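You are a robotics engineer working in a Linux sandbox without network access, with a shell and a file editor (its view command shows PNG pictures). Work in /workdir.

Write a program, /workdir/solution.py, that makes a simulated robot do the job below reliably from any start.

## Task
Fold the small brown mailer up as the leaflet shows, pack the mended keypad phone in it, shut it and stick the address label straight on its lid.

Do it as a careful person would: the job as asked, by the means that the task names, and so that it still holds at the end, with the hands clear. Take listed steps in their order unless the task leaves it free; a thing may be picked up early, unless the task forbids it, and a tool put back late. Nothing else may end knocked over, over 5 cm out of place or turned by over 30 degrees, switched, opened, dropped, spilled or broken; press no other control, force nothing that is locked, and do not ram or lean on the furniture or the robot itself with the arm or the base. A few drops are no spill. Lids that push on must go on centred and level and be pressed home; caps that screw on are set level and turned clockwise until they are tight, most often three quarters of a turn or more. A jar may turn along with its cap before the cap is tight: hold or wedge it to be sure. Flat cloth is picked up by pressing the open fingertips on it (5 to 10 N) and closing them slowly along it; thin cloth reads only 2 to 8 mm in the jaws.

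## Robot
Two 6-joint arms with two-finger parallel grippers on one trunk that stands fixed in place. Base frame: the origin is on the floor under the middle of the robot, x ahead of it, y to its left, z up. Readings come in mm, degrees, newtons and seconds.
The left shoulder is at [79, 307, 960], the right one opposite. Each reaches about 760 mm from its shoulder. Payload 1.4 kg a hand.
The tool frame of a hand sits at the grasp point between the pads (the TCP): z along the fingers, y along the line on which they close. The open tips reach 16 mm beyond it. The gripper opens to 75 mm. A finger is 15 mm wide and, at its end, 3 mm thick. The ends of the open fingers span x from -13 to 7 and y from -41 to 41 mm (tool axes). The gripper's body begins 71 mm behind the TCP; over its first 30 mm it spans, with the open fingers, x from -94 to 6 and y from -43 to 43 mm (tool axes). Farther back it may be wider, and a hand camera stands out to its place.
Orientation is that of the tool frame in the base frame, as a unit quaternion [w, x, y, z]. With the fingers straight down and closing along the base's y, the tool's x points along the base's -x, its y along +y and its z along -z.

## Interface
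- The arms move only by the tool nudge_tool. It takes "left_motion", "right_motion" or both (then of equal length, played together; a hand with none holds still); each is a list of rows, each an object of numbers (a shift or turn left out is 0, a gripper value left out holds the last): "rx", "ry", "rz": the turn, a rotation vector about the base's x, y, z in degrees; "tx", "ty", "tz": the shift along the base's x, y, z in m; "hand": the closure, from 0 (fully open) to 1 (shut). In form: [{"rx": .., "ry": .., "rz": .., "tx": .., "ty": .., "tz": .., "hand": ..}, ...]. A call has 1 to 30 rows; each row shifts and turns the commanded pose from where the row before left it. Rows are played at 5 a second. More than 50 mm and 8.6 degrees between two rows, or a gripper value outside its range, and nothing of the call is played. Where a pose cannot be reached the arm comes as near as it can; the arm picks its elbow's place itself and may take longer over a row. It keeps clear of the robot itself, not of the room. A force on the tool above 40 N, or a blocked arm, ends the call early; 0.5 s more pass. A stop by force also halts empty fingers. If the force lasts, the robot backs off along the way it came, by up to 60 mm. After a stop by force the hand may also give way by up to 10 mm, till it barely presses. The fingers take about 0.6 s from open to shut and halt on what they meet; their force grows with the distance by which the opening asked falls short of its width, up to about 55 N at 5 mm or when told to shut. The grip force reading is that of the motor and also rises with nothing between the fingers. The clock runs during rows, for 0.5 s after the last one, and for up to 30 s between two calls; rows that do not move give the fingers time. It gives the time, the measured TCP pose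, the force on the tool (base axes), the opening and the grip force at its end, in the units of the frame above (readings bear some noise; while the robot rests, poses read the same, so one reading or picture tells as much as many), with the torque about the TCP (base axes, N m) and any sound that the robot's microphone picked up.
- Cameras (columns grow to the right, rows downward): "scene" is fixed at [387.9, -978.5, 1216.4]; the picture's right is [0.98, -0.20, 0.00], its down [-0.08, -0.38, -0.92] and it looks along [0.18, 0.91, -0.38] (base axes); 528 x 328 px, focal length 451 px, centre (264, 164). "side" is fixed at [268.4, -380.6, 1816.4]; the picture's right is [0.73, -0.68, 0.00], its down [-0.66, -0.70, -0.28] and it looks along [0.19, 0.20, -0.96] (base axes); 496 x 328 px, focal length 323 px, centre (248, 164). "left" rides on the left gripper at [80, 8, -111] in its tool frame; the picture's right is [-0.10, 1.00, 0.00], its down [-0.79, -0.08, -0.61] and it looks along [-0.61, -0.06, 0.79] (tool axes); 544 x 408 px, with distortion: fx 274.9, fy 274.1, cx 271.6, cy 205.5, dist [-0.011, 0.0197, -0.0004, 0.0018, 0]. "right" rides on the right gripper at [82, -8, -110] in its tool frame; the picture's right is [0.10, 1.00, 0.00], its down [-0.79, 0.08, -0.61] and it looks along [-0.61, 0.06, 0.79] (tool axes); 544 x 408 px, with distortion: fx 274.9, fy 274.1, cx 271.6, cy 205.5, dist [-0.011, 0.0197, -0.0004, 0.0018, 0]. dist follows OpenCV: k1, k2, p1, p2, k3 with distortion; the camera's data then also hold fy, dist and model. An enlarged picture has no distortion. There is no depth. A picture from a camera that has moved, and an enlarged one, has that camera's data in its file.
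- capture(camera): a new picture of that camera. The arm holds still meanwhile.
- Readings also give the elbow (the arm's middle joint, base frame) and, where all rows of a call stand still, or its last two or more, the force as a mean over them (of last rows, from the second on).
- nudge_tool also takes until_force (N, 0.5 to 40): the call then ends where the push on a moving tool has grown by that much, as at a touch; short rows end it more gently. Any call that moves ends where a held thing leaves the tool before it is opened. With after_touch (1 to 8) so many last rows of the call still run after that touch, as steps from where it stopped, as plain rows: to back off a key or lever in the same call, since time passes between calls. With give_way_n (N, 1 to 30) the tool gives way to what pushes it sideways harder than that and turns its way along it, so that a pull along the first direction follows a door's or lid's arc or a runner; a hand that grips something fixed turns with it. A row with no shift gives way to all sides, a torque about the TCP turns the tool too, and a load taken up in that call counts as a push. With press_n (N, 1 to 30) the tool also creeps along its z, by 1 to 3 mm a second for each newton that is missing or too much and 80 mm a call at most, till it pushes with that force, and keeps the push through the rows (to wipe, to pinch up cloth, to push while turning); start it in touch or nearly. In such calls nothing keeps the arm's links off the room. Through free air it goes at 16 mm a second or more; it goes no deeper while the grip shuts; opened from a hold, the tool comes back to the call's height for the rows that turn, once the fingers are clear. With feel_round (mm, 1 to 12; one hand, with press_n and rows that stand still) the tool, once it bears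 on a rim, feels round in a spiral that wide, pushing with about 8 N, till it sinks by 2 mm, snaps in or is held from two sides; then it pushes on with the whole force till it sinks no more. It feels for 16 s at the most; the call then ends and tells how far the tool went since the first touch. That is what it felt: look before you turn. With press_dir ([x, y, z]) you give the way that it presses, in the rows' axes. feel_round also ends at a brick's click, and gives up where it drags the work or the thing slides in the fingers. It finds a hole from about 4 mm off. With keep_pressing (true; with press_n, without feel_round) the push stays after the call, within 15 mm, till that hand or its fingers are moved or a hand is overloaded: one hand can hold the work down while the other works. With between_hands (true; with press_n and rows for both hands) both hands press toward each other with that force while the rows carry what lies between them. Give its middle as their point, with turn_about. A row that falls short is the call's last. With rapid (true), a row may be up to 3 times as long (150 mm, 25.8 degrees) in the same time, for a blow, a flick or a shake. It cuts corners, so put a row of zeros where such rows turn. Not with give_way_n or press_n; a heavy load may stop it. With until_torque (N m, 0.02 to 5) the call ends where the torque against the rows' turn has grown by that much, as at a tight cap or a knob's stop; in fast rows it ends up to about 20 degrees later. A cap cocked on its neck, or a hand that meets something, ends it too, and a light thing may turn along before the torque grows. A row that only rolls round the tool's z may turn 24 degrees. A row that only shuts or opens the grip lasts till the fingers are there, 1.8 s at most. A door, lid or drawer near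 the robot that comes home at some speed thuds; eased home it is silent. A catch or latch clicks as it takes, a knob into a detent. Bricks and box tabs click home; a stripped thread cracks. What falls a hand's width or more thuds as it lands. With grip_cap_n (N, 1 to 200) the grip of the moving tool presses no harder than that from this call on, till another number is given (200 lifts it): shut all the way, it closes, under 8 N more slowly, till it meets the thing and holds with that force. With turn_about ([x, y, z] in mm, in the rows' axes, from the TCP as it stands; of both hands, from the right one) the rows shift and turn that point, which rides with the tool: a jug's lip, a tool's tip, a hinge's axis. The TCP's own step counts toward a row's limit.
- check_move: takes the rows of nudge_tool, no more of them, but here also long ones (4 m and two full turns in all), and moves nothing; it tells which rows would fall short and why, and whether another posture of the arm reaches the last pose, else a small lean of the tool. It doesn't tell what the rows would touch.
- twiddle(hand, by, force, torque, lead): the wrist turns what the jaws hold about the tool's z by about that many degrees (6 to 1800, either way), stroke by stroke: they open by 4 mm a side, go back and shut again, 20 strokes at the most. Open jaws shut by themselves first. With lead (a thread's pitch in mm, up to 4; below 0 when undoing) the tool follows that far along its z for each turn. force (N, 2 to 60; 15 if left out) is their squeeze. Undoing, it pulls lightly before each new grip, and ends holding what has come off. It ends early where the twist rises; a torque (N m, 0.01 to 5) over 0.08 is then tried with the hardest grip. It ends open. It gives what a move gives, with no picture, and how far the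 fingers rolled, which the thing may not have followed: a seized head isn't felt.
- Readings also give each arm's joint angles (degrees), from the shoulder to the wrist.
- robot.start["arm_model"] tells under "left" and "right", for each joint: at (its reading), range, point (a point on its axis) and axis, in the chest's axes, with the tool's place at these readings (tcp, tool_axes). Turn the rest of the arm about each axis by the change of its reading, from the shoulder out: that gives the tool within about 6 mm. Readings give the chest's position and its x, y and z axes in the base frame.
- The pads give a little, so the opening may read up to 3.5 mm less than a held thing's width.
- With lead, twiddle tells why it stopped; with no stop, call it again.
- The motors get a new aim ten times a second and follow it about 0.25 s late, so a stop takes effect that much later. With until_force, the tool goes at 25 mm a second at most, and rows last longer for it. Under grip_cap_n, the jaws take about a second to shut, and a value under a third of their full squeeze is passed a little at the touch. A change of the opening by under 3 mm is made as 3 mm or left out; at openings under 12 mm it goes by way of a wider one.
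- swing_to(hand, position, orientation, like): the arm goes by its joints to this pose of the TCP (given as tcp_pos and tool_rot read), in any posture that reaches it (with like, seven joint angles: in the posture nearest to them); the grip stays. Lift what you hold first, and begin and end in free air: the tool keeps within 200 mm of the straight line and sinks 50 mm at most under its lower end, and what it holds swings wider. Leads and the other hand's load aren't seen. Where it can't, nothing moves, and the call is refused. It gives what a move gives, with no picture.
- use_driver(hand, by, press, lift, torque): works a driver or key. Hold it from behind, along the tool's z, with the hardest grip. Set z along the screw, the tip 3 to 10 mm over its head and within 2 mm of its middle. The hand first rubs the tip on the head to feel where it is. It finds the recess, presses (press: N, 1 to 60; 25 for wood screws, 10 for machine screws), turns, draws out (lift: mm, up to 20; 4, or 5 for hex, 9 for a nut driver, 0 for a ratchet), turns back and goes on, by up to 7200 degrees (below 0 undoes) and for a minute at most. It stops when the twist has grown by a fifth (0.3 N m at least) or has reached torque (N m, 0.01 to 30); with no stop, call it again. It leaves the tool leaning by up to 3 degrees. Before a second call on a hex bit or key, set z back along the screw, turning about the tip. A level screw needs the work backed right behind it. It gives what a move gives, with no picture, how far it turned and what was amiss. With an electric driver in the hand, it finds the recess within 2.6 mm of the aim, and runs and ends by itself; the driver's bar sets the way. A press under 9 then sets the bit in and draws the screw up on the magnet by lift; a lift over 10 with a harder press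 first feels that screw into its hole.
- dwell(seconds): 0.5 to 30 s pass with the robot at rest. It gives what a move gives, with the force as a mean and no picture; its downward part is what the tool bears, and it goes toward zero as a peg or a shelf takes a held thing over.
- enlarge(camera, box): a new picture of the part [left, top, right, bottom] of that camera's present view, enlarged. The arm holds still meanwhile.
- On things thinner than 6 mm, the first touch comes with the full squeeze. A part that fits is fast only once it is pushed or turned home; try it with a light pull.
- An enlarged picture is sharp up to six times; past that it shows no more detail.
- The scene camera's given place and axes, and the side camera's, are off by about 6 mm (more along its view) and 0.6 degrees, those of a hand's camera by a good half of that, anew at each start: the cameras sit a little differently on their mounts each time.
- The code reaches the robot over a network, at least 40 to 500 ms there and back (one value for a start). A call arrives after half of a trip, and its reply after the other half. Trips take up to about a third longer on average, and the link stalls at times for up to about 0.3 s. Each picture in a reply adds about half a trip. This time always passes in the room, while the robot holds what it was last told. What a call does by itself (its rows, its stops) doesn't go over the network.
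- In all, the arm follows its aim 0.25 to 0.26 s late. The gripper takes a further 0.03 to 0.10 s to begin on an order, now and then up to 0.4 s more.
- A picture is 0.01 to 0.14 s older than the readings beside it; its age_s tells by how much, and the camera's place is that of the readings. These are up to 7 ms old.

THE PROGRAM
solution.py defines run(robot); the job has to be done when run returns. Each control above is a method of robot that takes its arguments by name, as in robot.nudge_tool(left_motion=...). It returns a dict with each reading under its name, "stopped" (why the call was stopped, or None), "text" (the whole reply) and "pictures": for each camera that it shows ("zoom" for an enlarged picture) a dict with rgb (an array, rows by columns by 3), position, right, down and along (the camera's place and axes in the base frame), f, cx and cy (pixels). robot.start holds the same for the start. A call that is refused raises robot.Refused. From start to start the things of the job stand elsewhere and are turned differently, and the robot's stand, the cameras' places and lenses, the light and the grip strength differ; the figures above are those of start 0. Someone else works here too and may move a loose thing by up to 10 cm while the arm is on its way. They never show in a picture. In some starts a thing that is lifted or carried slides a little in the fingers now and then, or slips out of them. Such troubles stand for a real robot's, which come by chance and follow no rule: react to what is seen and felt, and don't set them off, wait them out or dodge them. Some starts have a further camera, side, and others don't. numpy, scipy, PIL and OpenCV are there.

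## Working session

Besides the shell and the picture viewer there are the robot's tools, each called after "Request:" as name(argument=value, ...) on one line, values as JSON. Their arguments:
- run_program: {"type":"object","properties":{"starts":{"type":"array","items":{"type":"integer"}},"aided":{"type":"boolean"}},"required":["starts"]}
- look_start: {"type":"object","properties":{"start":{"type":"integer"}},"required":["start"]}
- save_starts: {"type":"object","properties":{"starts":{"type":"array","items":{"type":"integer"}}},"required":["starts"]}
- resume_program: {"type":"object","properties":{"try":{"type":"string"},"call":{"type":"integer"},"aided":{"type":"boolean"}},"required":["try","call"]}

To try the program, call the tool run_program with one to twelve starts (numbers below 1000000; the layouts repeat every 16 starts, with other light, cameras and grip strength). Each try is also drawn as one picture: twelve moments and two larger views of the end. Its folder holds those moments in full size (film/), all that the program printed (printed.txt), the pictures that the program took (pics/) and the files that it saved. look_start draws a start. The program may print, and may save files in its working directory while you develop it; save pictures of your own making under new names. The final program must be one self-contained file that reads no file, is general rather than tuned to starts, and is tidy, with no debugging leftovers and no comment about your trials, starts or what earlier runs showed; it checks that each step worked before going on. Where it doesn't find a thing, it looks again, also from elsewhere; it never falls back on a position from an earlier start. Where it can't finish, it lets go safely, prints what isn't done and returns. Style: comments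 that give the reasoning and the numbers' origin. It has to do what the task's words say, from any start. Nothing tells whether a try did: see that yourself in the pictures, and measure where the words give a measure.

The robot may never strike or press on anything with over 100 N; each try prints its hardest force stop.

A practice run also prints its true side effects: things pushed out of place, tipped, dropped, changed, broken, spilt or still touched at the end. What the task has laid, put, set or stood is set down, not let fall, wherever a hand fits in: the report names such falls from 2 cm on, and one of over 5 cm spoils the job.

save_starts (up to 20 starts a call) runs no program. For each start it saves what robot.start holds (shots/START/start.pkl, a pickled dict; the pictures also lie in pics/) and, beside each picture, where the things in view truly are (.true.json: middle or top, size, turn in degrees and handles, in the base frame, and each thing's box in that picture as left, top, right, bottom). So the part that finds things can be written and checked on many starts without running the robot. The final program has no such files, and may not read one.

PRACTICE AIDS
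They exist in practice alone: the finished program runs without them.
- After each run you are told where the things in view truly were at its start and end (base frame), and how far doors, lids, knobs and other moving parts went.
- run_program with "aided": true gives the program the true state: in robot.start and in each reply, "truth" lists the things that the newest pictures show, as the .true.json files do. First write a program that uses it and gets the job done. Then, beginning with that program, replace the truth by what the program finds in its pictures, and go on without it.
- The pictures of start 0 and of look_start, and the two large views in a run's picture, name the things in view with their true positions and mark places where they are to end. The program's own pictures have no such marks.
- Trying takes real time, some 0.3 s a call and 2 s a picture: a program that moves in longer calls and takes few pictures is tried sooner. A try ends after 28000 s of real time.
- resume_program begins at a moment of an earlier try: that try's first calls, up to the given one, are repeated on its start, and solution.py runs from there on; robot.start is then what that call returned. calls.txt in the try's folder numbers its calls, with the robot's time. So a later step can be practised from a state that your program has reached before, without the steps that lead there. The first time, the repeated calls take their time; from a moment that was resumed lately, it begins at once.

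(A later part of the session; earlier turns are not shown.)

```bash
cd /workdir && cat dev/job.py
```

```text
from plan import *
SPIN=lambda v:(v+150)%360-150
class Job(World):
    def __init__(s,g,M,A=None,boxes=None):
        World.__init__(s,M); s.g=g; s.A=dict(A or {}); s.boxes.update(boxes or {}); s.dry=g.robot is None
    def ck(s,name):
        if not s.dry: save(s.g,name,M=s.M,A=s.A,boxes=s.boxes)
    def look(s,tag='',P=(0,0,20),half=0,cams=('side',),guess={}):
        g=s.g
        if s.dry: s.A.update(guess); return
        if half: zoom(g,'scene',app(s.M,P),half)
        A=angles(g,tag,cams); s.A.update(guess); s.A.update({k:v for k,v in A.items()})
        try: s.M=true_mailer(g.mtruth)
        except Exception: pass
    def tip(s,h,pt=TIP): return app(inv(s.M)@s.g.arms[h].pose(),pt)
    def mate(s,a): return s.g.arms[HANDS[a.name=='left']]
    def travel(s,a,T,w=None,**kw):
        w0=75*(1-a.grip); w=w0 if w is None else w; o=s.mate(a); other=cloud(o,[o.goal],75*(1-o.grip)); B=rot(Z,-90)
        def vec(T):
            e=Rot.from_matrix(B.T@T[:3,:3]@FRONT.T).as_euler('XYZ',degrees=True)[[1,0,2]]*[a.side*-1,1,-a.side]; e[2]=SPIN(e[2]); return np.r_[app(T,TIP),e]
        u,v=vec(a.goal),vec(T); routes=[]
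        for top in (0,800,850,900,960):
            for out in (0,80,160):
                for near in (0,90):
                    p,q=u.copy(),v.copy(); p[2]=max(p[2],top); q[2]=max(q[2],top); m=(p+q)/2+[-near,a.side*out,0,0,0,0]; routes.append([u,p,m,q,v])
        routes=np.array(routes); t=np.linspace(0,1,7)[1:,None]
        X=(routes[:,:-1,None]*(1-t)+routes[:,1:,None]*t).reshape(len(routes),-1,6)
        build=lambda X:poses(B@hand_rot(-a.side,X[...,3:]),X[...,:3],TIP)
        ws=np.r_[[w0]*6,np.linspace(w0,w,12),[w]*6]
        V=s.room(a,build(X),ws,[s.A],other=other); L=np.linalg.norm(np.diff(routes[...,:3],axis=1),axis=-1).sum(1)
        k=np.argmax(np.minimum(V,8)-L/100)
        if V[k]<0: log('  !! travel',a.name,s.room(a,build(X[k:k+1]),ws,[s.A],other=other,why=True)); assert V[k]>-25
        path=[]; gr=[]; W=[w0,w0,(w+w0)/2,w,w]
        for i,(p,q) in enumerate(zip(routes[k],routes[k][1:])):
            n=int(np.ceil(max(np.linalg.norm((q-p)[:3])/35,np.abs(q-p)[3:].sum()/8)))
            if n: path+=list(build(np.linspace(p,q,n+1)[1:])); gr+=list(np.linspace(W[i],W[i+1],n+1)[1:])
        if path: s.g.play({a.name:path},grip={a.name:gr[:-1]+[w]},**kw)
    def run(s,a,Ts,step=8,turn=5,w=None,force=None,**kw):
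        T=a.goal; path=[]; gr=[]; w0=75*(1-a.grip); w=np.broadcast_to(w0 if w is None else w,len(Ts)); F=[]
        for k,T1 in enumerate(Ts):
            seg=line(T,T1,step,turn); path+=seg; gr+=list(np.linspace(w0,w[k],len(seg)+1)[1:]); T=T1; w0=w[k]
        return s.g.play({a.name:path},grip={a.name:gr},force={} if force is None else {a.name:force},**{'free':False,**kw})
    def park(s,a):
        s.travel(a,poses(rot(Z,-90)@hand_rot(-a.side,[10,0,20]),[340,s.M[1,3]+a.side*290,930],TIP))
    def arm(s,side): return s.g.arms[HANDS[side>0]]
    def plan_hold(s,a,like,span,states,other,w=40):
        """like: X to the hand's side, Y, tilt, azimuth; both fingertips level"""
        def make(x):
            R=Rot.from_euler('ZX',np.c_[x[:,3]*-a.side,x[:,2]],degrees=True).as_matrix()@FRONT; p=np.c_[x[:,0]*-a.side,x[:,1],0*x[:,0]]; return poses(R,p,TIP)[:,None]
        T,x=s.best(a,make,like,span,w,states,other=other,tag='hold'); return T[0]
    def hold(s,a,T,N=16,high=0,w=40):
        up=lambda d:shift(T,Z*d*.75-T[:3,2]*d*.25)
        s.travel(a,shift(up(50),Z*(15+high)),w,grip_cap_n=20,rest=0); s.run(a,[shift(T,Z*(10+high))],step=15,rest=0,free=True)
        for n in range(3):
            path=line(a.goal,shift(T,Z),5); k=len(path); path+=path[-1:]*3
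            r=s.g.play({a.name:path},force={a.name:[-Z*N*max(0,i+2-k)/4 for i in range(k+3)]},free=False,rest=0)
            if not r['stopped']: break
            N*=.8
        log('  hold',s.tip(a.name),'want',app(inv(s.M)@T,TIP),a.force,a.felt())
    def unhold(s,a):
        T=a.goal; s.run(a,[shift(T,Z*10),shift(T,Z*50-T[:3,2]*15)],step=15,rest=0)
    def plan_push(s,a,keys,like,span,out,touch,tag):
        """keys: (point, angles, share of the way, opening)"""
        P=np.array([k[0] for k in keys],float); t=np.array([k[2] for k in keys],float)[:,None]; w=np.array([k[3] for k in keys],float); states=[{**s.A,**k[1]} for k in keys]
        sg=np.sign(hand_rot(-a.side,like[:3])[:,1]@out); F=TIP+w[:,None]*[0,sg/2,0]
        make=lambda x:poses(hand_rot(-a.side,x[:,None,:3]*(1-t)+x[:,None,3:]*t),np.broadcast_to(P,(len(x),)+P.shape),F)
        T,x=s.best(a,make,like,span,w,states,touch,tag=tag); return T,w,F,states
    def spot(s,name,x,y,off,A): return app(frames({**s.A,**A})[name],[x,y,-3-off])
    def report(s,a,T,F): log('  at',s.tip(a.name,F),'want',app(inv(s.M)@T,F),a.force)
    def pinch(s,a,edge,out,r,b,squeeze=22,press=22,tilt=29,slide=10,inward=4,see=0,n=7):
        g=s.g; h=a.name; out=np.array([*out,0.]); E0=pose(np.stack([np.cross(-out,Z),-out,Z],1),[*edge,0]); E=s.M@E0
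        flip=np.sign(E0[:3,0]@[a.side*-1,-1,0]); inner=lambda w:np.array([0,-flip*w/2,16]); tip=lambda pt:app(inv(E)@a.pose(),pt)
        def rots(t,lean): return Rot.from_euler('XY',np.stack(np.broadcast_arrays(-t,lean),-1).reshape(-1,2),degrees=True).as_matrix()@tool([0,0,-1],x=[flip,0,0])
        e0=r*(1-np.cos(b*RAD)); y0=e0+71
        make=lambda x:E0@poses(rots(np.array([-2.5,tilt,tilt/2]),x).reshape(len(x),3,3,3),np.broadcast_to([[0,y0,0],[0,y0-12,0],[0,y0-12,50.]],(len(x),3,3)),inner(np.array(75)))
        lean=s.best(a,make,[0],[30],75,[s.A]*3,touch=('front','Lin','Rin','Ltop','Rtop'),tag='pinch',pull=8)[1][0]; RR=lambda t:rots(t,lean)[0]
        def show(tag):
            w=a.width; log(' ',tag,'inner',tip(inner(w)),'outer',tip(inner(-w)),'w',w,a.force,g.last[h+'_grip_force'])
        F=lambda n,share=1,f=0:[*(E[:3,1]*f-Z*n),*inner(68*share)]
        s.travel(a,E@at(RR(-2.5),[0,y0,50],inner(75)),75,grip_cap_n=200,rest=0)
        g.move({h:E@at(RR(-2.5),[0,y0,8],inner(75))},step=12)
        g.move({h:E@at(RR(-2.5),[0,y0,0],inner(75))},step=4,free=False,force={h:F(6,.3)})
        g.play({h:[a.goal]*3},grip={h:0},free=False,force={h:F(8,.4)},grip_cap_n=6); show('closed')
        w0=a.width if not s.dry else 68; y=tip(inner(-w0))[1] if not s.dry else e0; d=r*np.sin(b*RAD)+1.5
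        path=[]; ws=[]; c=y+r*np.cos(b*RAD); yi0=y+w0
        for k in range(n+1):
            t=-2.5+(tilt+2.5)*k/n; yi=yi0-slide*k/n; th=np.radians(np.arange(b,100)); ey,ez=c-r*np.cos(th),r*np.sin(th)-1.5
            j=np.argmin(np.abs((ey-yi)*np.sin(t*RAD)+ez*np.cos(t*RAD)-d)); w=(yi-ey[j])*np.cos(t*RAD)+ez[j]*np.sin(t*RAD)
            path.append(E@at(RR(t),[0,yi,0],inner(w))); ws.append(w-3)
        g.play({h:[path[0]]+path},grip={h:ws[:1]+ws},free=False,force={h:[F(press,.8)]+[F(press,1,inward)]*len(path)},grip_cap_n=squeeze); log('  aim',int(th[j]/RAD),np.round(ws)); show('tilt')
        s.look('pinched',(*edge,10),see)
        p=np.array([0,yi,0.]); w=ws[-1]
        if not s.dry: w=a.width; p=tip(inner(w)); p[2]=0
        g.play({h:[E@at(RR(t),p+[0,0,z],inner(v)) for v,z,t in ((w,2,tilt),(75,8,tilt))]},grip={h:[w,75]},free=False,rest=0)
        g.move({h:E@at(RR(tilt/2),p+[0,0,50],inner(75))},grip={h:75},step=20)
    def carry_phone(s,P0,P1):
        a=s.g.left; R=hand_rot(-1,[0,0,0]); 
        def grasp(P,flip): return P@pose(rot(Z,flip)@DOWN,[0,0,19])
        flip=max((0,180),key=lambda f:min(ik_many(a,grasp(P,f))[1] for P in (P0,P1))); G0,G1=grasp(P0,flip),grasp(P1,flip)
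        s.travel(a,shift(G0,Z*70),75,grip_cap_n=200); s.run(a,[G0],step=12,free=True); s.run(a,[G0]*4,w=0,grip_cap_n=20); log('phone width',a.width)
        s.run(a,[shift(G0,Z*70),shift(G1,Z*70),shift(G1,Z*8)],step=20); s.run(a,[G1],step=3); s.run(a,[G1]*2,w=75); s.run(a,[shift(G1,Z*70)],step=20)
        s.boxes['phone']=(pose(P1[:3,:3],P1[:3,3]+Z*8),np.array([56,24,9]))
    def drag2(s,goal,pts=((-115,10),(115,10)),N=4):
        g=s.g; M0=s.M; Rw={h:rot(Z,-90)@hand_rot(-g.arms[h].side,[15,0,20]) for h in HANDS}; p=dict(zip(HANDS,pts))
        W=lambda m,z:{h:at(Rw[h],app(m,[*p[h],z])) for h in HANDS}
        for h in HANDS: s.travel(g.arms[h],W(M0,50)[h],0,grip_cap_n=20,rest=0)
        g.move(W(M0,8),step=15,rest=0); g.move(W(M0,0),step=4,free=False,force={h:[0,0,-N] for h in HANDS})
        n=int(max(2,max(np.linalg.norm(W(goal,0)[h][:3,3]-W(M0,0)[h][:3,3]) for h in HANDS)/8)); t0={h:g.arms[h].tip() for h in HANDS}
        ms=[M0]+interp(M0,goal,n); F={}
        for h in HANDS:
            d=np.diff([app(m,[*p[h],0]) for m in ms],axis=0); F[h]=d/np.linalg.norm(d,axis=1)[:,None]*0.7*N+[0,0,-N]
        g.play({h:[W(m,0)[h] for m in ms[1:]] for h in HANDS},free=False,force=F)
        for h in HANDS: log('  drag',h,g.arms[h].tip()-t0[h],'want',app(goal,[*p[h],0])-app(M0,[*p[h],0]),g.arms[h].force)
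        s.M=goal
        g.move({h:shift(g.arms[h].pose(),[0,0,10]) for h in HANDS},free=False,rest=0); g.move(W(goal,60),free=False)
    def wall_key(s,name,first,X,r):
        sy=1 if name=='back' else -1
        def key(th,off=3,X=X):
            A={name:th}
            if th>135: A.update({S+name[0]+'ear':-3*(th-135) for S in 'LR'})
            return s.spot(name,X,sy*(54+r),off,A),A,min(1,(th-first)/(110-first)),0,np.array([0,-sy*np.sin(th*RAD),np.cos(th*RAD)])
        return key
    def raise_back(s,top):
        a=s.g.left; o=s.g.right; first=36; key=s.wall_key('back',first,-68,55); f=s.A['front']; M0=s.M
        p=key(first)[0]; tipped={'tilt':f-13,'front':f-13,'back':-3}; last=key(80,16)
        along,entry,leave,other,st=s.plan_sweep(a,key,np.r_[np.linspace(first,120,6),135,top],[(p+[-85,0,0],tipped,0,0),(p,tipped,0,0)],[last,(key(80,40,-150)[0]+[0,0,45],*last[1:])],[62,-15,0,50,0,0],[14,20,25,20,25,30],('back','lid','Lbear','Lwing'),'back')
        other=cloud(a,[s.M@along(u)[0] for u in (first,70,100,130,140)],0)
        S=s.plan_hold(o,[25,-84,10,10,40],[0,0,20,20,60],[{}],other); high=shift(S,Z*(30*np.tan(f*RAD)+22))
        H1=s.plan_hold(o,[-30,16,30,10,60],[20,6,15,15,60],st[2:5],other); H2=s.plan_hold(o,[-40,-28,30,25,80],[15,4,15,12,60],st[2:8],other)
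        s.travel(a,s.M@entry[0],0,grip_cap_n=20)
        s.travel(o,high,0,grip_cap_n=20,rest=0); s.run(o,[shift(S,Z*2)],step=6,force=[0,0,-3],rest=0); s.run(o,[shift(S,Z)],force=[0,0,-12]); s.look('seesaw'); s.M=M0
        s.run(a,s.M@entry[1:],step=14,force=[0,0,1.5]); s.run(o,[high],step=5); s.look('propped',(0,60,50),80); s.A['back']=first
        s.hold(o,s.M@inv(M0)@H1,20,15); s.look('held')
        N=s.follow(a,along,first,70,17,.0,3,tol=6); s.look('broken')
        s.run(a,[s.M@along(u)[0] for u in (55,38)],step=10,rest=0); s.A['back']=38; s.unhold(o); s.hold(o,s.M@inv(M0)@H2,18); s.look('held')
        N=s.follow(a,along,38,130,16,.035,.5); s.look('130'); s.ck('back130'); n=along(130)[3]
        steep=lambda u:(*along(u)[:3],np.array([0,-.26,-.966]))
        N/=n@steep(130)[3]; s.g.play({a.name:[a.goal]*3},force={a.name:s.M[:3,:3]@steep(130)[3]*N},free=False,rest=0); s.look('steep')
        T=o.goal; s.run(o,[shift(T,Z*6),shift(T,Z*10-T[:3,2]*50),shift(T,Z*10-T[:3,2]*130)],step=15,rest=0); M1=s.M; s.look('unheld',(0,60,50),80); s.M=M1
        s.follow(a,steep,130,top,11,.12,N); s.look('top',(0,60,50),80); s.M=M1
        s.g.call('dwell',seconds=8); s.look('dwelt'); s.M=M1
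        s.run(a,[s.M@along(u)[0] for u in (140,120,100,85)]+list(s.M@leave),step=10); s.look('rest',guess={'back':90,'lid':0,'Lwing':0,'Lbear':-30,'Rbear':-30})
    def deep_front(s,top,side=1):
        a=s.arm(side); o=s.mate(a); b=s.A['front']; key=s.wall_key('front',b,side*58,38); k=key(b,5); last=key(80,14); ears=('front','Rfear','Lfear')
        along,entry,leave,other,st=s.plan_sweep(a,key,np.linspace(b,top,8),[(k[0]+[side*10,-32,35],*k[1:]),(k[0]+[0,-24,-2],*k[1:]),k],[last,(last[0]+[side*20,-10,45],*last[1:])],[40,35,0,40,0,0],[20,20,40,20,20,40],ears,'front')
        H=s.plan_hold(o,[-20,18,25,60],[25,8,20,60],st,other)
        s.travel(a,s.M@entry[0],0,grip_cap_n=20,rest=0); s.hold(o,H); s.run(a,s.M@entry[1:],step=8)
        N=s.follow(a,along,b,top,15,.045,.5,most=8,tol=3); s.g.call('dwell',seconds=8); s.look('top',(0,-40,30),60)
        s.run(a,[s.M@along(u)[0] for u in (120,100,80)]+list(s.M@leave),step=10); s.look('rest',guess={'front':82}); s.unhold(o)
    def grab_front(s,a,other=None):
        f=s.A['front']; F=frames(s.A)['front']; X=-a.side*38
        make=lambda x:F@poses(rot([1,0,0],90)@hand_rot(-a.side,np.c_[x[:,0],0*x[:,0],0*x[:,0]+90]),np.broadcast_to([[X,-78,-1.5]],(len(x),3)),TIP)[:,None]
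        T=s.best(a,make,[20],[20],30,[s.A],('front',),other,'grab')[0][0]
        s.travel(a,shift(T,-T[:3,2]*50),30,grip_cap_n=15,rest=0); s.run(a,[T],step=12,free=True); s.g.play({a.name:[T]*8},grip={a.name:0},free=False); log('  grab',a.width,s.g.last[a.name+'_grip_force'],s.tip(a.name))
        return inv(s.M)@T
    def edge_path(s,name,x,y,A,d,tilt,out):
        """tip point such that the pad meets the panel's edge d from the tip"""
        return s.spot(name,x,y,0,A)-d*(np.array(out)*np.sin(tilt*RAD)+Z*np.cos(tilt*RAD))
    def drive(s,a,Ts,pt,dirs,N,w=None,step=6,tol=2,n=3,f0=0):
        """push through Ts with the load N along dirs fed forward, then make up what the tip still lacks"""
        T=a.goal; path=[]; gr=[]; F=[]; w0=75*(1-a.grip); w=np.broadcast_to(w0 if w is None else w,len(Ts)); N=np.broadcast_to(N,len(Ts)); f0=s.M[:3,:3]@dirs[0]*f0
        for k,T1 in enumerate(Ts):
            seg=line(T,T1,step,5); f=s.M[:3,:3]@dirs[k]*N[k]; path+=seg; gr+=list(np.linspace(w0,w[k],len(seg)+1)[1:]); F+=[[*x,*pt] for x in np.linspace(f0,f,len(seg)+1)[1:]]; T=T1; w0=w[k]; f0=f
        s.g.play({a.name:path},grip={a.name:gr},force={a.name:F},free=False); u=s.M[:3,:3]@dirs[-1]; more=0; es=[]
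        for _ in range(n+1):
            e=(app(T,pt)-app(a.pose(),pt))@u; es.append(e)
            if e<tol or s.dry or len(es)>n: break
            more+=min(e,12); s.g.play({a.name:[shift(T,u*more)]},force={a.name:F[-1]},free=False)
        log('  drive short',np.array(es),'err',s.M[:3,:3].T@(app(a.pose(),pt)-app(T,pt)),a.force,'holder',s.mate(a).tip(),s.mate(a).force)
    def follow(s,a,key,u0,u1,du,slope,N=0,most=18,tol=2.5,tag=''):
        """key(u): pose in the mailer frame, pushing point, opening, direction of the push"""
        us=np.linspace(u0-du,u1+du,80); P=np.array([app(k[0],k[1]) for k in map(key,us)]); u=now=u0; R=s.M[:3,:3]; seen=[]; tries=0
        while tries<5:
            prev,N0=u,N
            if u-now<du*.7: u=min(u1,u+du); N=min(most,N+slope*(u-prev))
            tries=0 if u>prev else tries+1
            m=max(3,int((u-prev)/9)+2); K=[key(v) for v in np.linspace(prev,u,m)[1:]]; Ns=np.linspace(N0,N,m)[1:]
            s.g.play({a.name:[s.M@k[0] for k in K]},grip={a.name:[k[2] for k in K]},force={a.name:[[*(R@k[3]*n),*k[1]] for k,n in zip(K,Ns)]},free=False,rest=0)
            T,pt,w,n=K[-1]; tip=s.tip(a.name,pt); now=u if s.dry else us[np.argmin(np.linalg.norm(P-tip,axis=1))]; e=0 if s.dry else (app(T,pt)-tip)@n
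            seen.append('%d>%d(%.1fN e%.0f p%.0f f%.1f)'%(u,now,N,e,np.linalg.norm(app(T,pt)-tip-e*n),a.felt(pt)@R@n))
            if s.g.last['stopped'] or u==u1 and e<tol: break
            N=float(np.clip(N+np.clip(e,-8,8)*(min(a.stiffness(pt,R@n),.6)+.08),0,most))
        log('  follow',tag,*seen); return N
    def push_front(s,side,tops,X=22,dwell=()):
        a=s.arm(side); o=s.mate(a); b=s.A['front']; X=X*side; out=np.array([0,-1.,0]); tilt=float(np.interp(b,[15,70],[36,10]))
        e=s.spot('front',X,-102,0,{}); d=min((e[2]-3)/np.cos(tilt*RAD),12); p0=s.edge_path('front',X,-102,{},d,tilt,out); top=max(tops); ths=np.linspace(b,top,9)
        def key(th):
            t=np.clip((th-b)/max(100-b,10),0,1); f=tilt*(1-t); A={'front':th}; dd=np.interp(th,[30,70],[d,max(d,12)])
            p=s.edge_path('front',X,-102,A,dd,f,out) if th<90-f else s.spot('front',X,-102+dd,0,A)
            return p,A,t,np.interp(th,[40,95],[75,36])
        w0=key(b)[3]; keys=[(p0+out*(d*.6+8)+Z*35,{},0,w0),(p0+out*(d*.6+8),{},0,w0)]+[key(th) for th in ths]
        rest=.6*top-10; p,A,t,wr=key(rest); keys+=[(p+out*12,A,t,wr),(p+out*12+Z*35,A,t,wr)]
        T,w,F,st=s.plan_push(a,keys,[20+15*(b>30),tilt,90,40,5,90],[10,0,0,10,5,0],out,('front',),'front')
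        H=s.plan_hold(o,[10,20,25,-10,60],[30,20,20,25,80],st,cloud(a,T,w))
        s.travel(a,T[0],w0,grip_cap_n=200); s.hold(o,H); s.run(a,T[1:2],step=8); s.report(a,T[1],F[1]); s.drive(a,[shift(T[2],-s.M[:3,:3]@out*2)],F[2],[-out],0,step=4,tol=3,n=1)
        R0,R1=[(inv(s.M)@T[k])[:3,:3] for k in (2,-3)]; sg=np.sign(F[0][1])
        def state(th,off=0):
            p,A,t,w=key(th); R=rv2R(R2rv(R1@R0.T)*t)@R0; n=np.array([0,np.sin(th*RAD),np.cos(th*RAD)]); return s.M@at(R,p-n*off,TIP+[0,sg*w/2,0]),w,n
        def along(th):
            T,w,n=state(th); return inv(s.M)@T,TIP+[0,sg*w/2,0],w,n
        N=.5
        for top in tops: N=s.follow(a,along,b,top,14,.05,N); s.look('top %d'%top); b=top
        for t in dwell: s.g.call('dwell',seconds=t); s.look('dwelt')
        b=.58*(top-13)-4; K=[state(th,6) for th in np.linspace(top,b,5)[1:]]
        s.run(a,[k[0] for k in K],step=10,w=[k[1] for k in K]); s.look('rest',guess={'front':b+4+8*len(dwell)})
        s.run(a,[shift(a.goal,Z*40)],step=14); s.unhold(o)
    def plan_sweep(s,a,key,us,entry,leave,like,span,touch,tag):
        """key(u): tip point, angles, share of the way, opening, direction"""
        def dense(K): return [(p[0]*(1-f)+q[0]*f,(p if f<.5 else q)[1],p[2]*(1-f)+q[2]*f,p[3]*(1-f)+q[3]*f) for p,q in zip(K,K[1:]) for f in (0,1/3,2/3)]+K[-1:]
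        entry=dense(entry); leave=dense(leave); keys=entry+[key(u) for u in us]+leave; P=np.array([k[0] for k in keys],float); t=np.array([k[2] for k in keys],float)[:,None]; w=np.array([k[3] for k in keys],float); states=[{**s.A,**k[1]} for k in keys]
        make=lambda x:poses(hand_rot(-a.side,x[:,None,:3]*(1-t)+x[:,None,3:]*t),np.broadcast_to(P,(len(x),)+P.shape),TIP)
        T,x=s.best(a,make,like,span,w,states,touch,tag=tag); L=inv(s.M)@T
        def along(u):
            p,_,t,w,n=key(u); return at(hand_rot(-a.side,x[:3]*(1-t)+x[3:]*t),p),TIP,w,n
        return along,L[:len(entry)],L[len(L)-len(leave):],cloud(a,T,w),states
    def plan_nudge(s,a,name):
        side=-a.side; b=s.A[name]-14; key=s.wall_key(name,b,side*(62 if name=='front' else 70),38 if name=='front' else 34); k=key(b,10); away=[side*25,0,45] if name=='front' else [side*60,0,0]
        like,span=([25,15,10,25,15,10],[20,20,60,20,20,60]) if name=='front' else ([50,-15,0,50,-15,0],[20,25,80,20,25,80])
        return name,b,s.plan_sweep(a,key,np.linspace(b,95,3),[(k[0]+away,*k[1:]),k],[k,(k[0]+away,*k[1:])],like,span,(name,'lid','Rbear','Lbear','Rfear','Lfear'),'nudge')
    def nudge(s,a,name,b,plan):
        along,entry,leave,_,_=plan
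        s.travel(a,s.M@entry[0],0,grip_cap_n=20,rest=0); s.run(a,s.M@entry[1:],step=12,free=True)
        s.follow(a,along,b,96,20,.05,.5,most=4,tol=2); s.look('nudge')
        s.run(a,s.M@leave,step=8); s.look('rest')
    def ears(s,side,top=162,nudge=False):
        a=s.arm(side); o=s.mate(a); S='R' if side>0 else 'L'; plans=[]
        for name,sy,like,span in ((S+'bear',1,[55,0,40,45,20,40],[20,25,70,25,25,70]),(S+'fear',-1,[20,5,20,25,0,20],[20,20,60,20,20,60])):
            b=s.A.get(name,0)
            if b>84: continue
            def key(u,off=5,name=name,sy=sy,b=b):
                A={name:u}; return s.spot(name,side*128,sy*69,off,A),A,np.clip((u-b)/(top-b),0,1),0,frames({**s.A,**A})[name][:3,2]
            k0=key(b,16); k1=key(90,14); away=np.array([side*40,0,30]) if sy>0 else Z*45
            plans.append((name,b,s.plan_sweep(a,key,np.linspace(b,top,8),[(k0[0]+away,*k0[1:]),k0],[k1,(k1[0]+[side*15,0,42],*k1[1:])],like,span,(name,),name)))
        A0=dict(s.A); s.A.update({S+'bear':80,S+'fear':80}); more=[s.plan_nudge(a,n) for n in ('front','back')[:2*nudge]]; s.A=A0
        H=s.plan_hold(o,[15,0,20,80],[25,10,20,40],[s.A],sum((p[2][3] for p in plans+more),[])); s.hold(o,H)
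        for name,b,(along,entry,leave,_,_) in plans:
            s.travel(a,s.M@entry[0],0,grip_cap_n=20,rest=0); s.run(a,s.M@entry[1:],step=12,free=True)
            s.follow(a,along,b-8,top,42,.008,.4,most=5,tol=3); s.g.call('dwell',seconds=6); s.look(name,(side*90,0,20),50)
            s.run(a,[s.M@along(u)[0] for u in (130,105)]+list(s.M@leave),step=12); s.look('rest',guess={name:90})
        for p in more: s.nudge(a,*p)
        s.park(a); s.unhold(o)
    def compliance(s,a,pt):
        T,J=a.kin.jac(a.q); A=J[:3]+np.cross(J[3:].T,T[:3,:3]@pt).T; return A@np.diag(1/KP+SAG)@A.T/1000
    def guide(s,a,key,us,F=(0,0,0),most=12,tol=5,tag='',watch=()):
        """key(u): pose in the mailer frame, point, opening"""
        R=s.M[:3,:3]; F=np.array(F,float); seen=[]
        for prev,u in zip(us,us[1:]):
            for n in range(3):
                K=[key(v) for v in np.linspace(prev,u,3)[1:]]; prev=u
                s.g.play({a.name:[s.M@k[0] for k in K]},grip={a.name:[k[2] for k in K]},force={a.name:[*(R@F),*K[-1][1]]},free=False,rest=0)
                T,pt,w=K[-1]; e=(app(T,pt)-s.tip(a.name,pt))*(not s.dry); C=R.T@s.compliance(a,pt)@R
                seen.append('%.1f:F%.0f,%.0f e%.0f,%.0f w%.0f'%(u,F[0],F[2],e[0],e[2],a.width-w))
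                if s.g.last['stopped']: log('  guide',*seen); return F
                d=np.linalg.solve(C+np.eye(3)*.5,e*[1,0,1]); d*=min(1,2.5/np.linalg.norm(d+1e-9)); F=F+d*.55; F*=min(1,most/np.linalg.norm(F+1e-9))
                if np.hypot(e[0],e[2])<(tol if u==us[-1] else 2*tol): break
            if u in watch: log('  guide',' | '.join(seen)); seen=[]; s.look('u %d'%u,(-a.side*100,0,40),45)
        log('  guide',' | '.join(seen)); return F
    def lift_side(s,side,Y=-6):
        a=s.arm(side); o=s.mate(a); S='R' if side>0 else 'L'; b=s.A[S+'in']; X=np.array([side,0,0.]); lean=38
        d0=min((s.spot(S+'in',side*194.3,Y,0,{})[2]+1)/np.cos(lean*RAD),14)
        # out, in, lean, opening, overlap, stand-off
        K=np.array([[0,b,lean,60,d0,0],[4,(b+46)/2,lean,55,d0,0],[6,46,lean,45,d0+2,0],[6,46,lean,24,24,0],[6,46,lean,3,24,0],[30,40,20,3,24,0],[55,32,3,3,24,0],[78,22,-10,3,24,0]],float)
        def key(u,x):
            k=[np.interp(u,np.arange(len(K)),c) for c in K.T]; A={S+'out':k[0],S+'top':0,S+'in':k[1]}; pt=np.array([0,-side*k[3]/2,16-k[4]]); p=s.spot(S+'in',side*194.3,Y,0,A)
            n=np.cross(p-s.spot(S+('in' if u<3 else 'out'),side*(148 if u<3 else 93),Y,-1.5,A),[0,side,0]); f=np.interp(u,[4,7],[0,1])
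            return at(rot([0,1,0],side*k[2])@rot([1,0,0],x[0]*(1-f)+x[1]*f)@FRONT,p,pt),pt,k[3]*(k[3]>3),n/np.linalg.norm(n),A
        us=np.arange(len(K)); states=[{**s.A,**key(u,(0,0))[4]} for u in us]
        T,x=s.best(a,lambda x:np.array([[key(u,v[[0,0]])[0] for u in us] for v in x]),[5],[20],K[:,3],states,(S+'in',S+'top',S+'out'),tag='lift')
        along=lambda u:key(u,x[[0,0]])[:4]; P=lambda u:s.M@along(u)[0]
        H=s.plan_hold(o,[20,-4,25,60],[25,10,25,60],[s.A],cloud(a,T,K[:,3]),30); out=s.M[:3,:3]@X
        s.hold(o,H,w=30)
        s.travel(a,shift(T[0],out*22+Z*35),60,grip_cap_n=200,rest=0); s.run(a,[shift(T[0],out*16)],step=10,free=True); s.run(a,[T[0]],step=5); s.report(a,T[0],along(0)[1])
        s.follow(a,along,0,2,1,.8,.5,most=5,tol=3); s.look('scooped',(side*150,0,20),30)
        s.run(a,[P(3)],w=24,force=s.M[:3,:3]@along(3)[3]*1.5,rest=0); s.run(a,[P(4)],w=0,step=3,rest=4,grip_cap_n=30); log('  clamp',a.width); s.look('clamped',(side*150,0,20),30)
        s.follow(a,along,4,7,.75,.3,3,most=9,tol=3); s.g.call('dwell',seconds=3); s.look('lifted',(side*120,0,40),40)
        s.run(a,[P(6),P(5.4)],step=8,rest=0); s.g.play({a.name:[a.goal]*2},grip={a.name:45},free=False,rest=0); s.run(a,[shift(a.goal,-a.goal[:3,2]*45)],step=14)
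        s.look('rest',(side*120,0,40),40,guess={S+'out':42,S+'in':30})
    def side(s,side,Y=-4,watch=(),rails=False,held=False):
        a=s.arm(side); o=s.mate(a); S='R' if side>0 else 'L'; b=[s.A[S+n] for n in ('out','top','in')]; X=np.array([side,0,0.])
        # out, top, in, r, stand-off, lean, outer finger's X
        K=np.array([[*b,18,14,42,44],[*b,18,2,42,44],[78,b[1]+8,b[2]+6,15,2,44,50],[95,max(b[1]+8,16),max(b[2]+6,42),14,1,44,52],[97,42,48,15,1,42,48],
                    [90,55,55,17,1,45,98],[88,66,70,17,0,46,96.5],[89,72,85,20,0,26,95.5],[90,70,104,24,0,0,94.5]],float)
        def state(k):
            A={S+'out':k[0],S+'top':k[1],S+'in':k[2]}; return A,s.spot(S+'in',side*(148+k[3]),Y,k[4],A)
        W=[k[6] if k[6]<80 else (k[6]-side*state(k)[1][0])/np.cos(k[5]*RAD) for k in K]; K=np.c_[K,W]
        def key(u,x=(0,0,0)):
            k=[np.interp(u,np.arange(len(K)),c) for c in K.T]; A,p=state(k); w=k[7]; pt=TIP+[0,side*w/2,0]; f=np.interp(u,[1,4],[1,0])
            return at(rot([0,1,0],side*k[5])@rot([1,0,0],x[0]*f+x[2]*(1-f))@rot(Z,side*x[1]*f)@FRONT,p,pt),pt,w,A
        us=np.arange(len(K)); states=[{**s.A,**key(u)[3]} for u in us]
        T,x=s.best(a,lambda x:np.array([[key(u,v)[0] for u in us] for v in x]),[5,0,10],[20,20,15],K[:,7],states,(S+'in',S+'top',S+'out',S+'fear',S+'bear'),tag='side')
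        along=lambda u:key(u,x)[:3]; out=s.M[:3,:3]@X; C=(side*90,0,25)
        if not held: s.hold(o,s.plan_hold(o,[20,-4,25,60],[25,10,25,60],[s.A],cloud(a,T[:7],K[:7,7]),30),w=30)
        s.travel(a,shift(T[0],out*15+Z*20),W[0],grip_cap_n=20,rest=0); s.run(a,T[:1],step=10,free=True); s.report(a,T[0],along(0)[1])
        F=s.guide(a,along,[0,1,1.5,2,3,3.5,4,5,5.5,6],-X*.5,most=8,watch=watch); s.A.update(key(6)[3]); s.ck('half'); s.unhold(o)
        if rails: s.look('unheld'); s.press_ears(o,s.plan_ears(o,cloud(a,[s.M@along(u)[0] for u in (6,7,8)],30)),24)
        else: s.park(o)
        s.look('before',C,20); K2=[along(u) for u in np.linspace(6,8,9)[1:]]
        s.g.play({a.name:[s.M@k[0] for k in K2]},grip={a.name:[max(k[2],14) for k in K2]},force={a.name:-Z*4},free=False); s.look('upright',C,20)
        s.latch(a,side,C)
        if rails: s.unhold(o); s.park(o)
    def latch(s,a,side,C):
        s.g.play({a.name:[a.goal]*6},grip={a.name:0},force={a.name:-Z*3},free=False,grip_cap_n=50); log(a.width,s.tip(a.name)); s.look('squeezed',C,20); s.ck('squeezed')
        L=inv(s.M)@a.pose(); d=49-s.tip(a.name)[2]
        def roll(lam):
            w=9*np.cos(lam*RAD)+(d+9*np.sin(lam*RAD))*np.tan(lam*RAD)
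            return s.M@at(rot([0,1,0],-side*lam)@L[:3,:3],app(L,[0,-side*4.5,16-d]),[0,-side*w/2,16-d])
        for lams in ((3,6),(9,12),(15,18)):
            r=s.g.play({a.name:[roll(l) for l in lams]},force={a.name:[0,0,-10,0,side*min(80,lams[1]*10),0]},free=False,grip_cap_n=35)
            log(a.width,pd(diff(a.pose(),a.goal)),s.g.last[a.name+'_grip_force']); s.look('roll %d'%lams[-1],C,20)
        s.g.play({a.name:[roll(l) for l in (12,6,0)]},grip={a.name:[30,40,50]},free=False,rest=2); s.look('opened',C,20); s.ck('opened')
    def slide(s,a,goal):
        side=-a.side; G=at(rot([1,0,0],10)@FRONT,[side*90,-4,26]); T=s.M@G
        if np.linalg.norm(a.tip()-app(T,TIP))>25: s.travel(a,shift(T,Z*50),50,grip_cap_n=20,rest=0)
        s.run(a,[T],step=10); s.g.play({a.name:[T]*6},grip={a.name:0},free=False,grip_cap_n=20); log('  gripped',a.width)
        n=int(max(np.linalg.norm((goal@G)[:3,3]-T[:3,3])/15,np.linalg.norm(diff(goal,s.M)[3:])/RAD/4,2))
        s.g.play({a.name:[m@G for m in interp(s.M,goal,n)]},force={a.name:-Z},free=False); s.M=goal
        s.g.play({a.name:[a.goal]*3},grip={a.name:50},free=False); s.run(a,[shift(a.goal,Z*55)],step=14); s.look('slid')
    def plan_ears(s,a,other):
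        side=-a.side; S='R' if side>0 else 'L'; A0=dict(s.A); pt=np.array([-26.,0,-8.4])
        def key(f,up=0):
            A={**A0,**{n:A0[n]+(92-A0[n])*f for n in ('front','back')}}; F=frames(A)
            p,q=[app(F[S+n],[side*127,sy*(54+37.4),-1.5]) for n,sy in (('fear',-1),('bear',1))]
            return (p+q)/2+Z*up,q[1]-p[1]-4,A
        K=[key(0,45),key(0,10)]+[key(f) for f in (0,.33,.66,1)]; w=np.array([k[1] for k in K]); P=np.array([k[0] for k in K])
        make=lambda x:poses(hand_rot(side,x)[:,None],np.broadcast_to(P,(len(x),)+P.shape),pt)
        T,x=s.best(a,make,[42,0,-90],[10,5,15],w,[k[2] for k in K],(S+'fear',S+'bear'),other,'ears')
        return inv(s.M)@T,w,pt
    def press_ears(s,a,plan,N=14):
        T,w,pt=plan; T=s.M@T; side=-a.side
        s.travel(a,T[0],w[0],grip_cap_n=20); s.run(a,T[1:2],step=10,free=True); s.report(a,T[1],pt); s.look('over',(side*95,0,30),30)
        s.g.play({a.name:list(T[2:])+[T[-1]]*2},grip={a.name:list(w[2:])},force={a.name:[[0,0,-N*f,*pt] for f in (0,.15,.3,.5,.8,1)]},free=False); s.report(a,T[-1],pt); s.look('ears pressed',(side*95,0,30),30)
    def plan_wing(s,side,to,other=None):
        a=s.arm(side); S='R' if side>0 else 'L'; n=S+'wing'; b=s.A.get(n,0)
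        def key(u,x,back=0):
            F=frames({**s.A,n:u})[n]; z=np.array([-side*np.sin(x[0]*RAD),-np.cos(x[0]*RAD),0]); return F@at(tool(z,x=[side,0,0]),np.array([side*103,x[1],-1.5])-z*back)
        us=np.linspace(b,to,6); rest=.58*to if to>b else 0; K=[(b,50),(b,20)]+[(u,0) for u in us]+[(rest,25),(rest,50)]; w=[30,30]+[3]*6+[30,30]
        T,x=s.best(a,lambda x:np.array([[key(u,v,k) for u,k in K] for v in x]),[46,158],[12,10],np.array(w),[{**s.A,n:u} for u,k in K],(n,),other,n)
        return (lambda u,k=0:key(u,x,k)),b,rest,cloud(a,T,np.array(w))
    def wing(s,side,to,plan):
        a=s.arm(side); key,b,rest,_=plan; n='RL'[side<0]+'wing'; C=(side*90,50,100)
        s.travel(a,s.M@key(b,50),30,grip_cap_n=20,rest=0); s.run(a,[s.M@key(b)],step=12,free=True); s.g.play({a.name:[a.goal]*5},grip={a.name:0},free=False); log('  clamp',a.width); s.look('clamped',C,40)
        s.run(a,[s.M@key(u) for u in np.linspace(b,to,int(abs(to-b)/7)+2)[1:]],turn=8); s.g.call('dwell',seconds=3); s.look('twisted',C,40)
        s.run(a,[s.M@key(u) for u in np.linspace(to,rest,int(abs(to-rest)/7)+2)[1:]],turn=8,rest=0); s.g.play({a.name:[a.goal]*2},grip={a.name:30},free=False,rest=0); s.run(a,[s.M@key(rest,50)],step=14)
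        s.look('rest',guess={n:rest})
```

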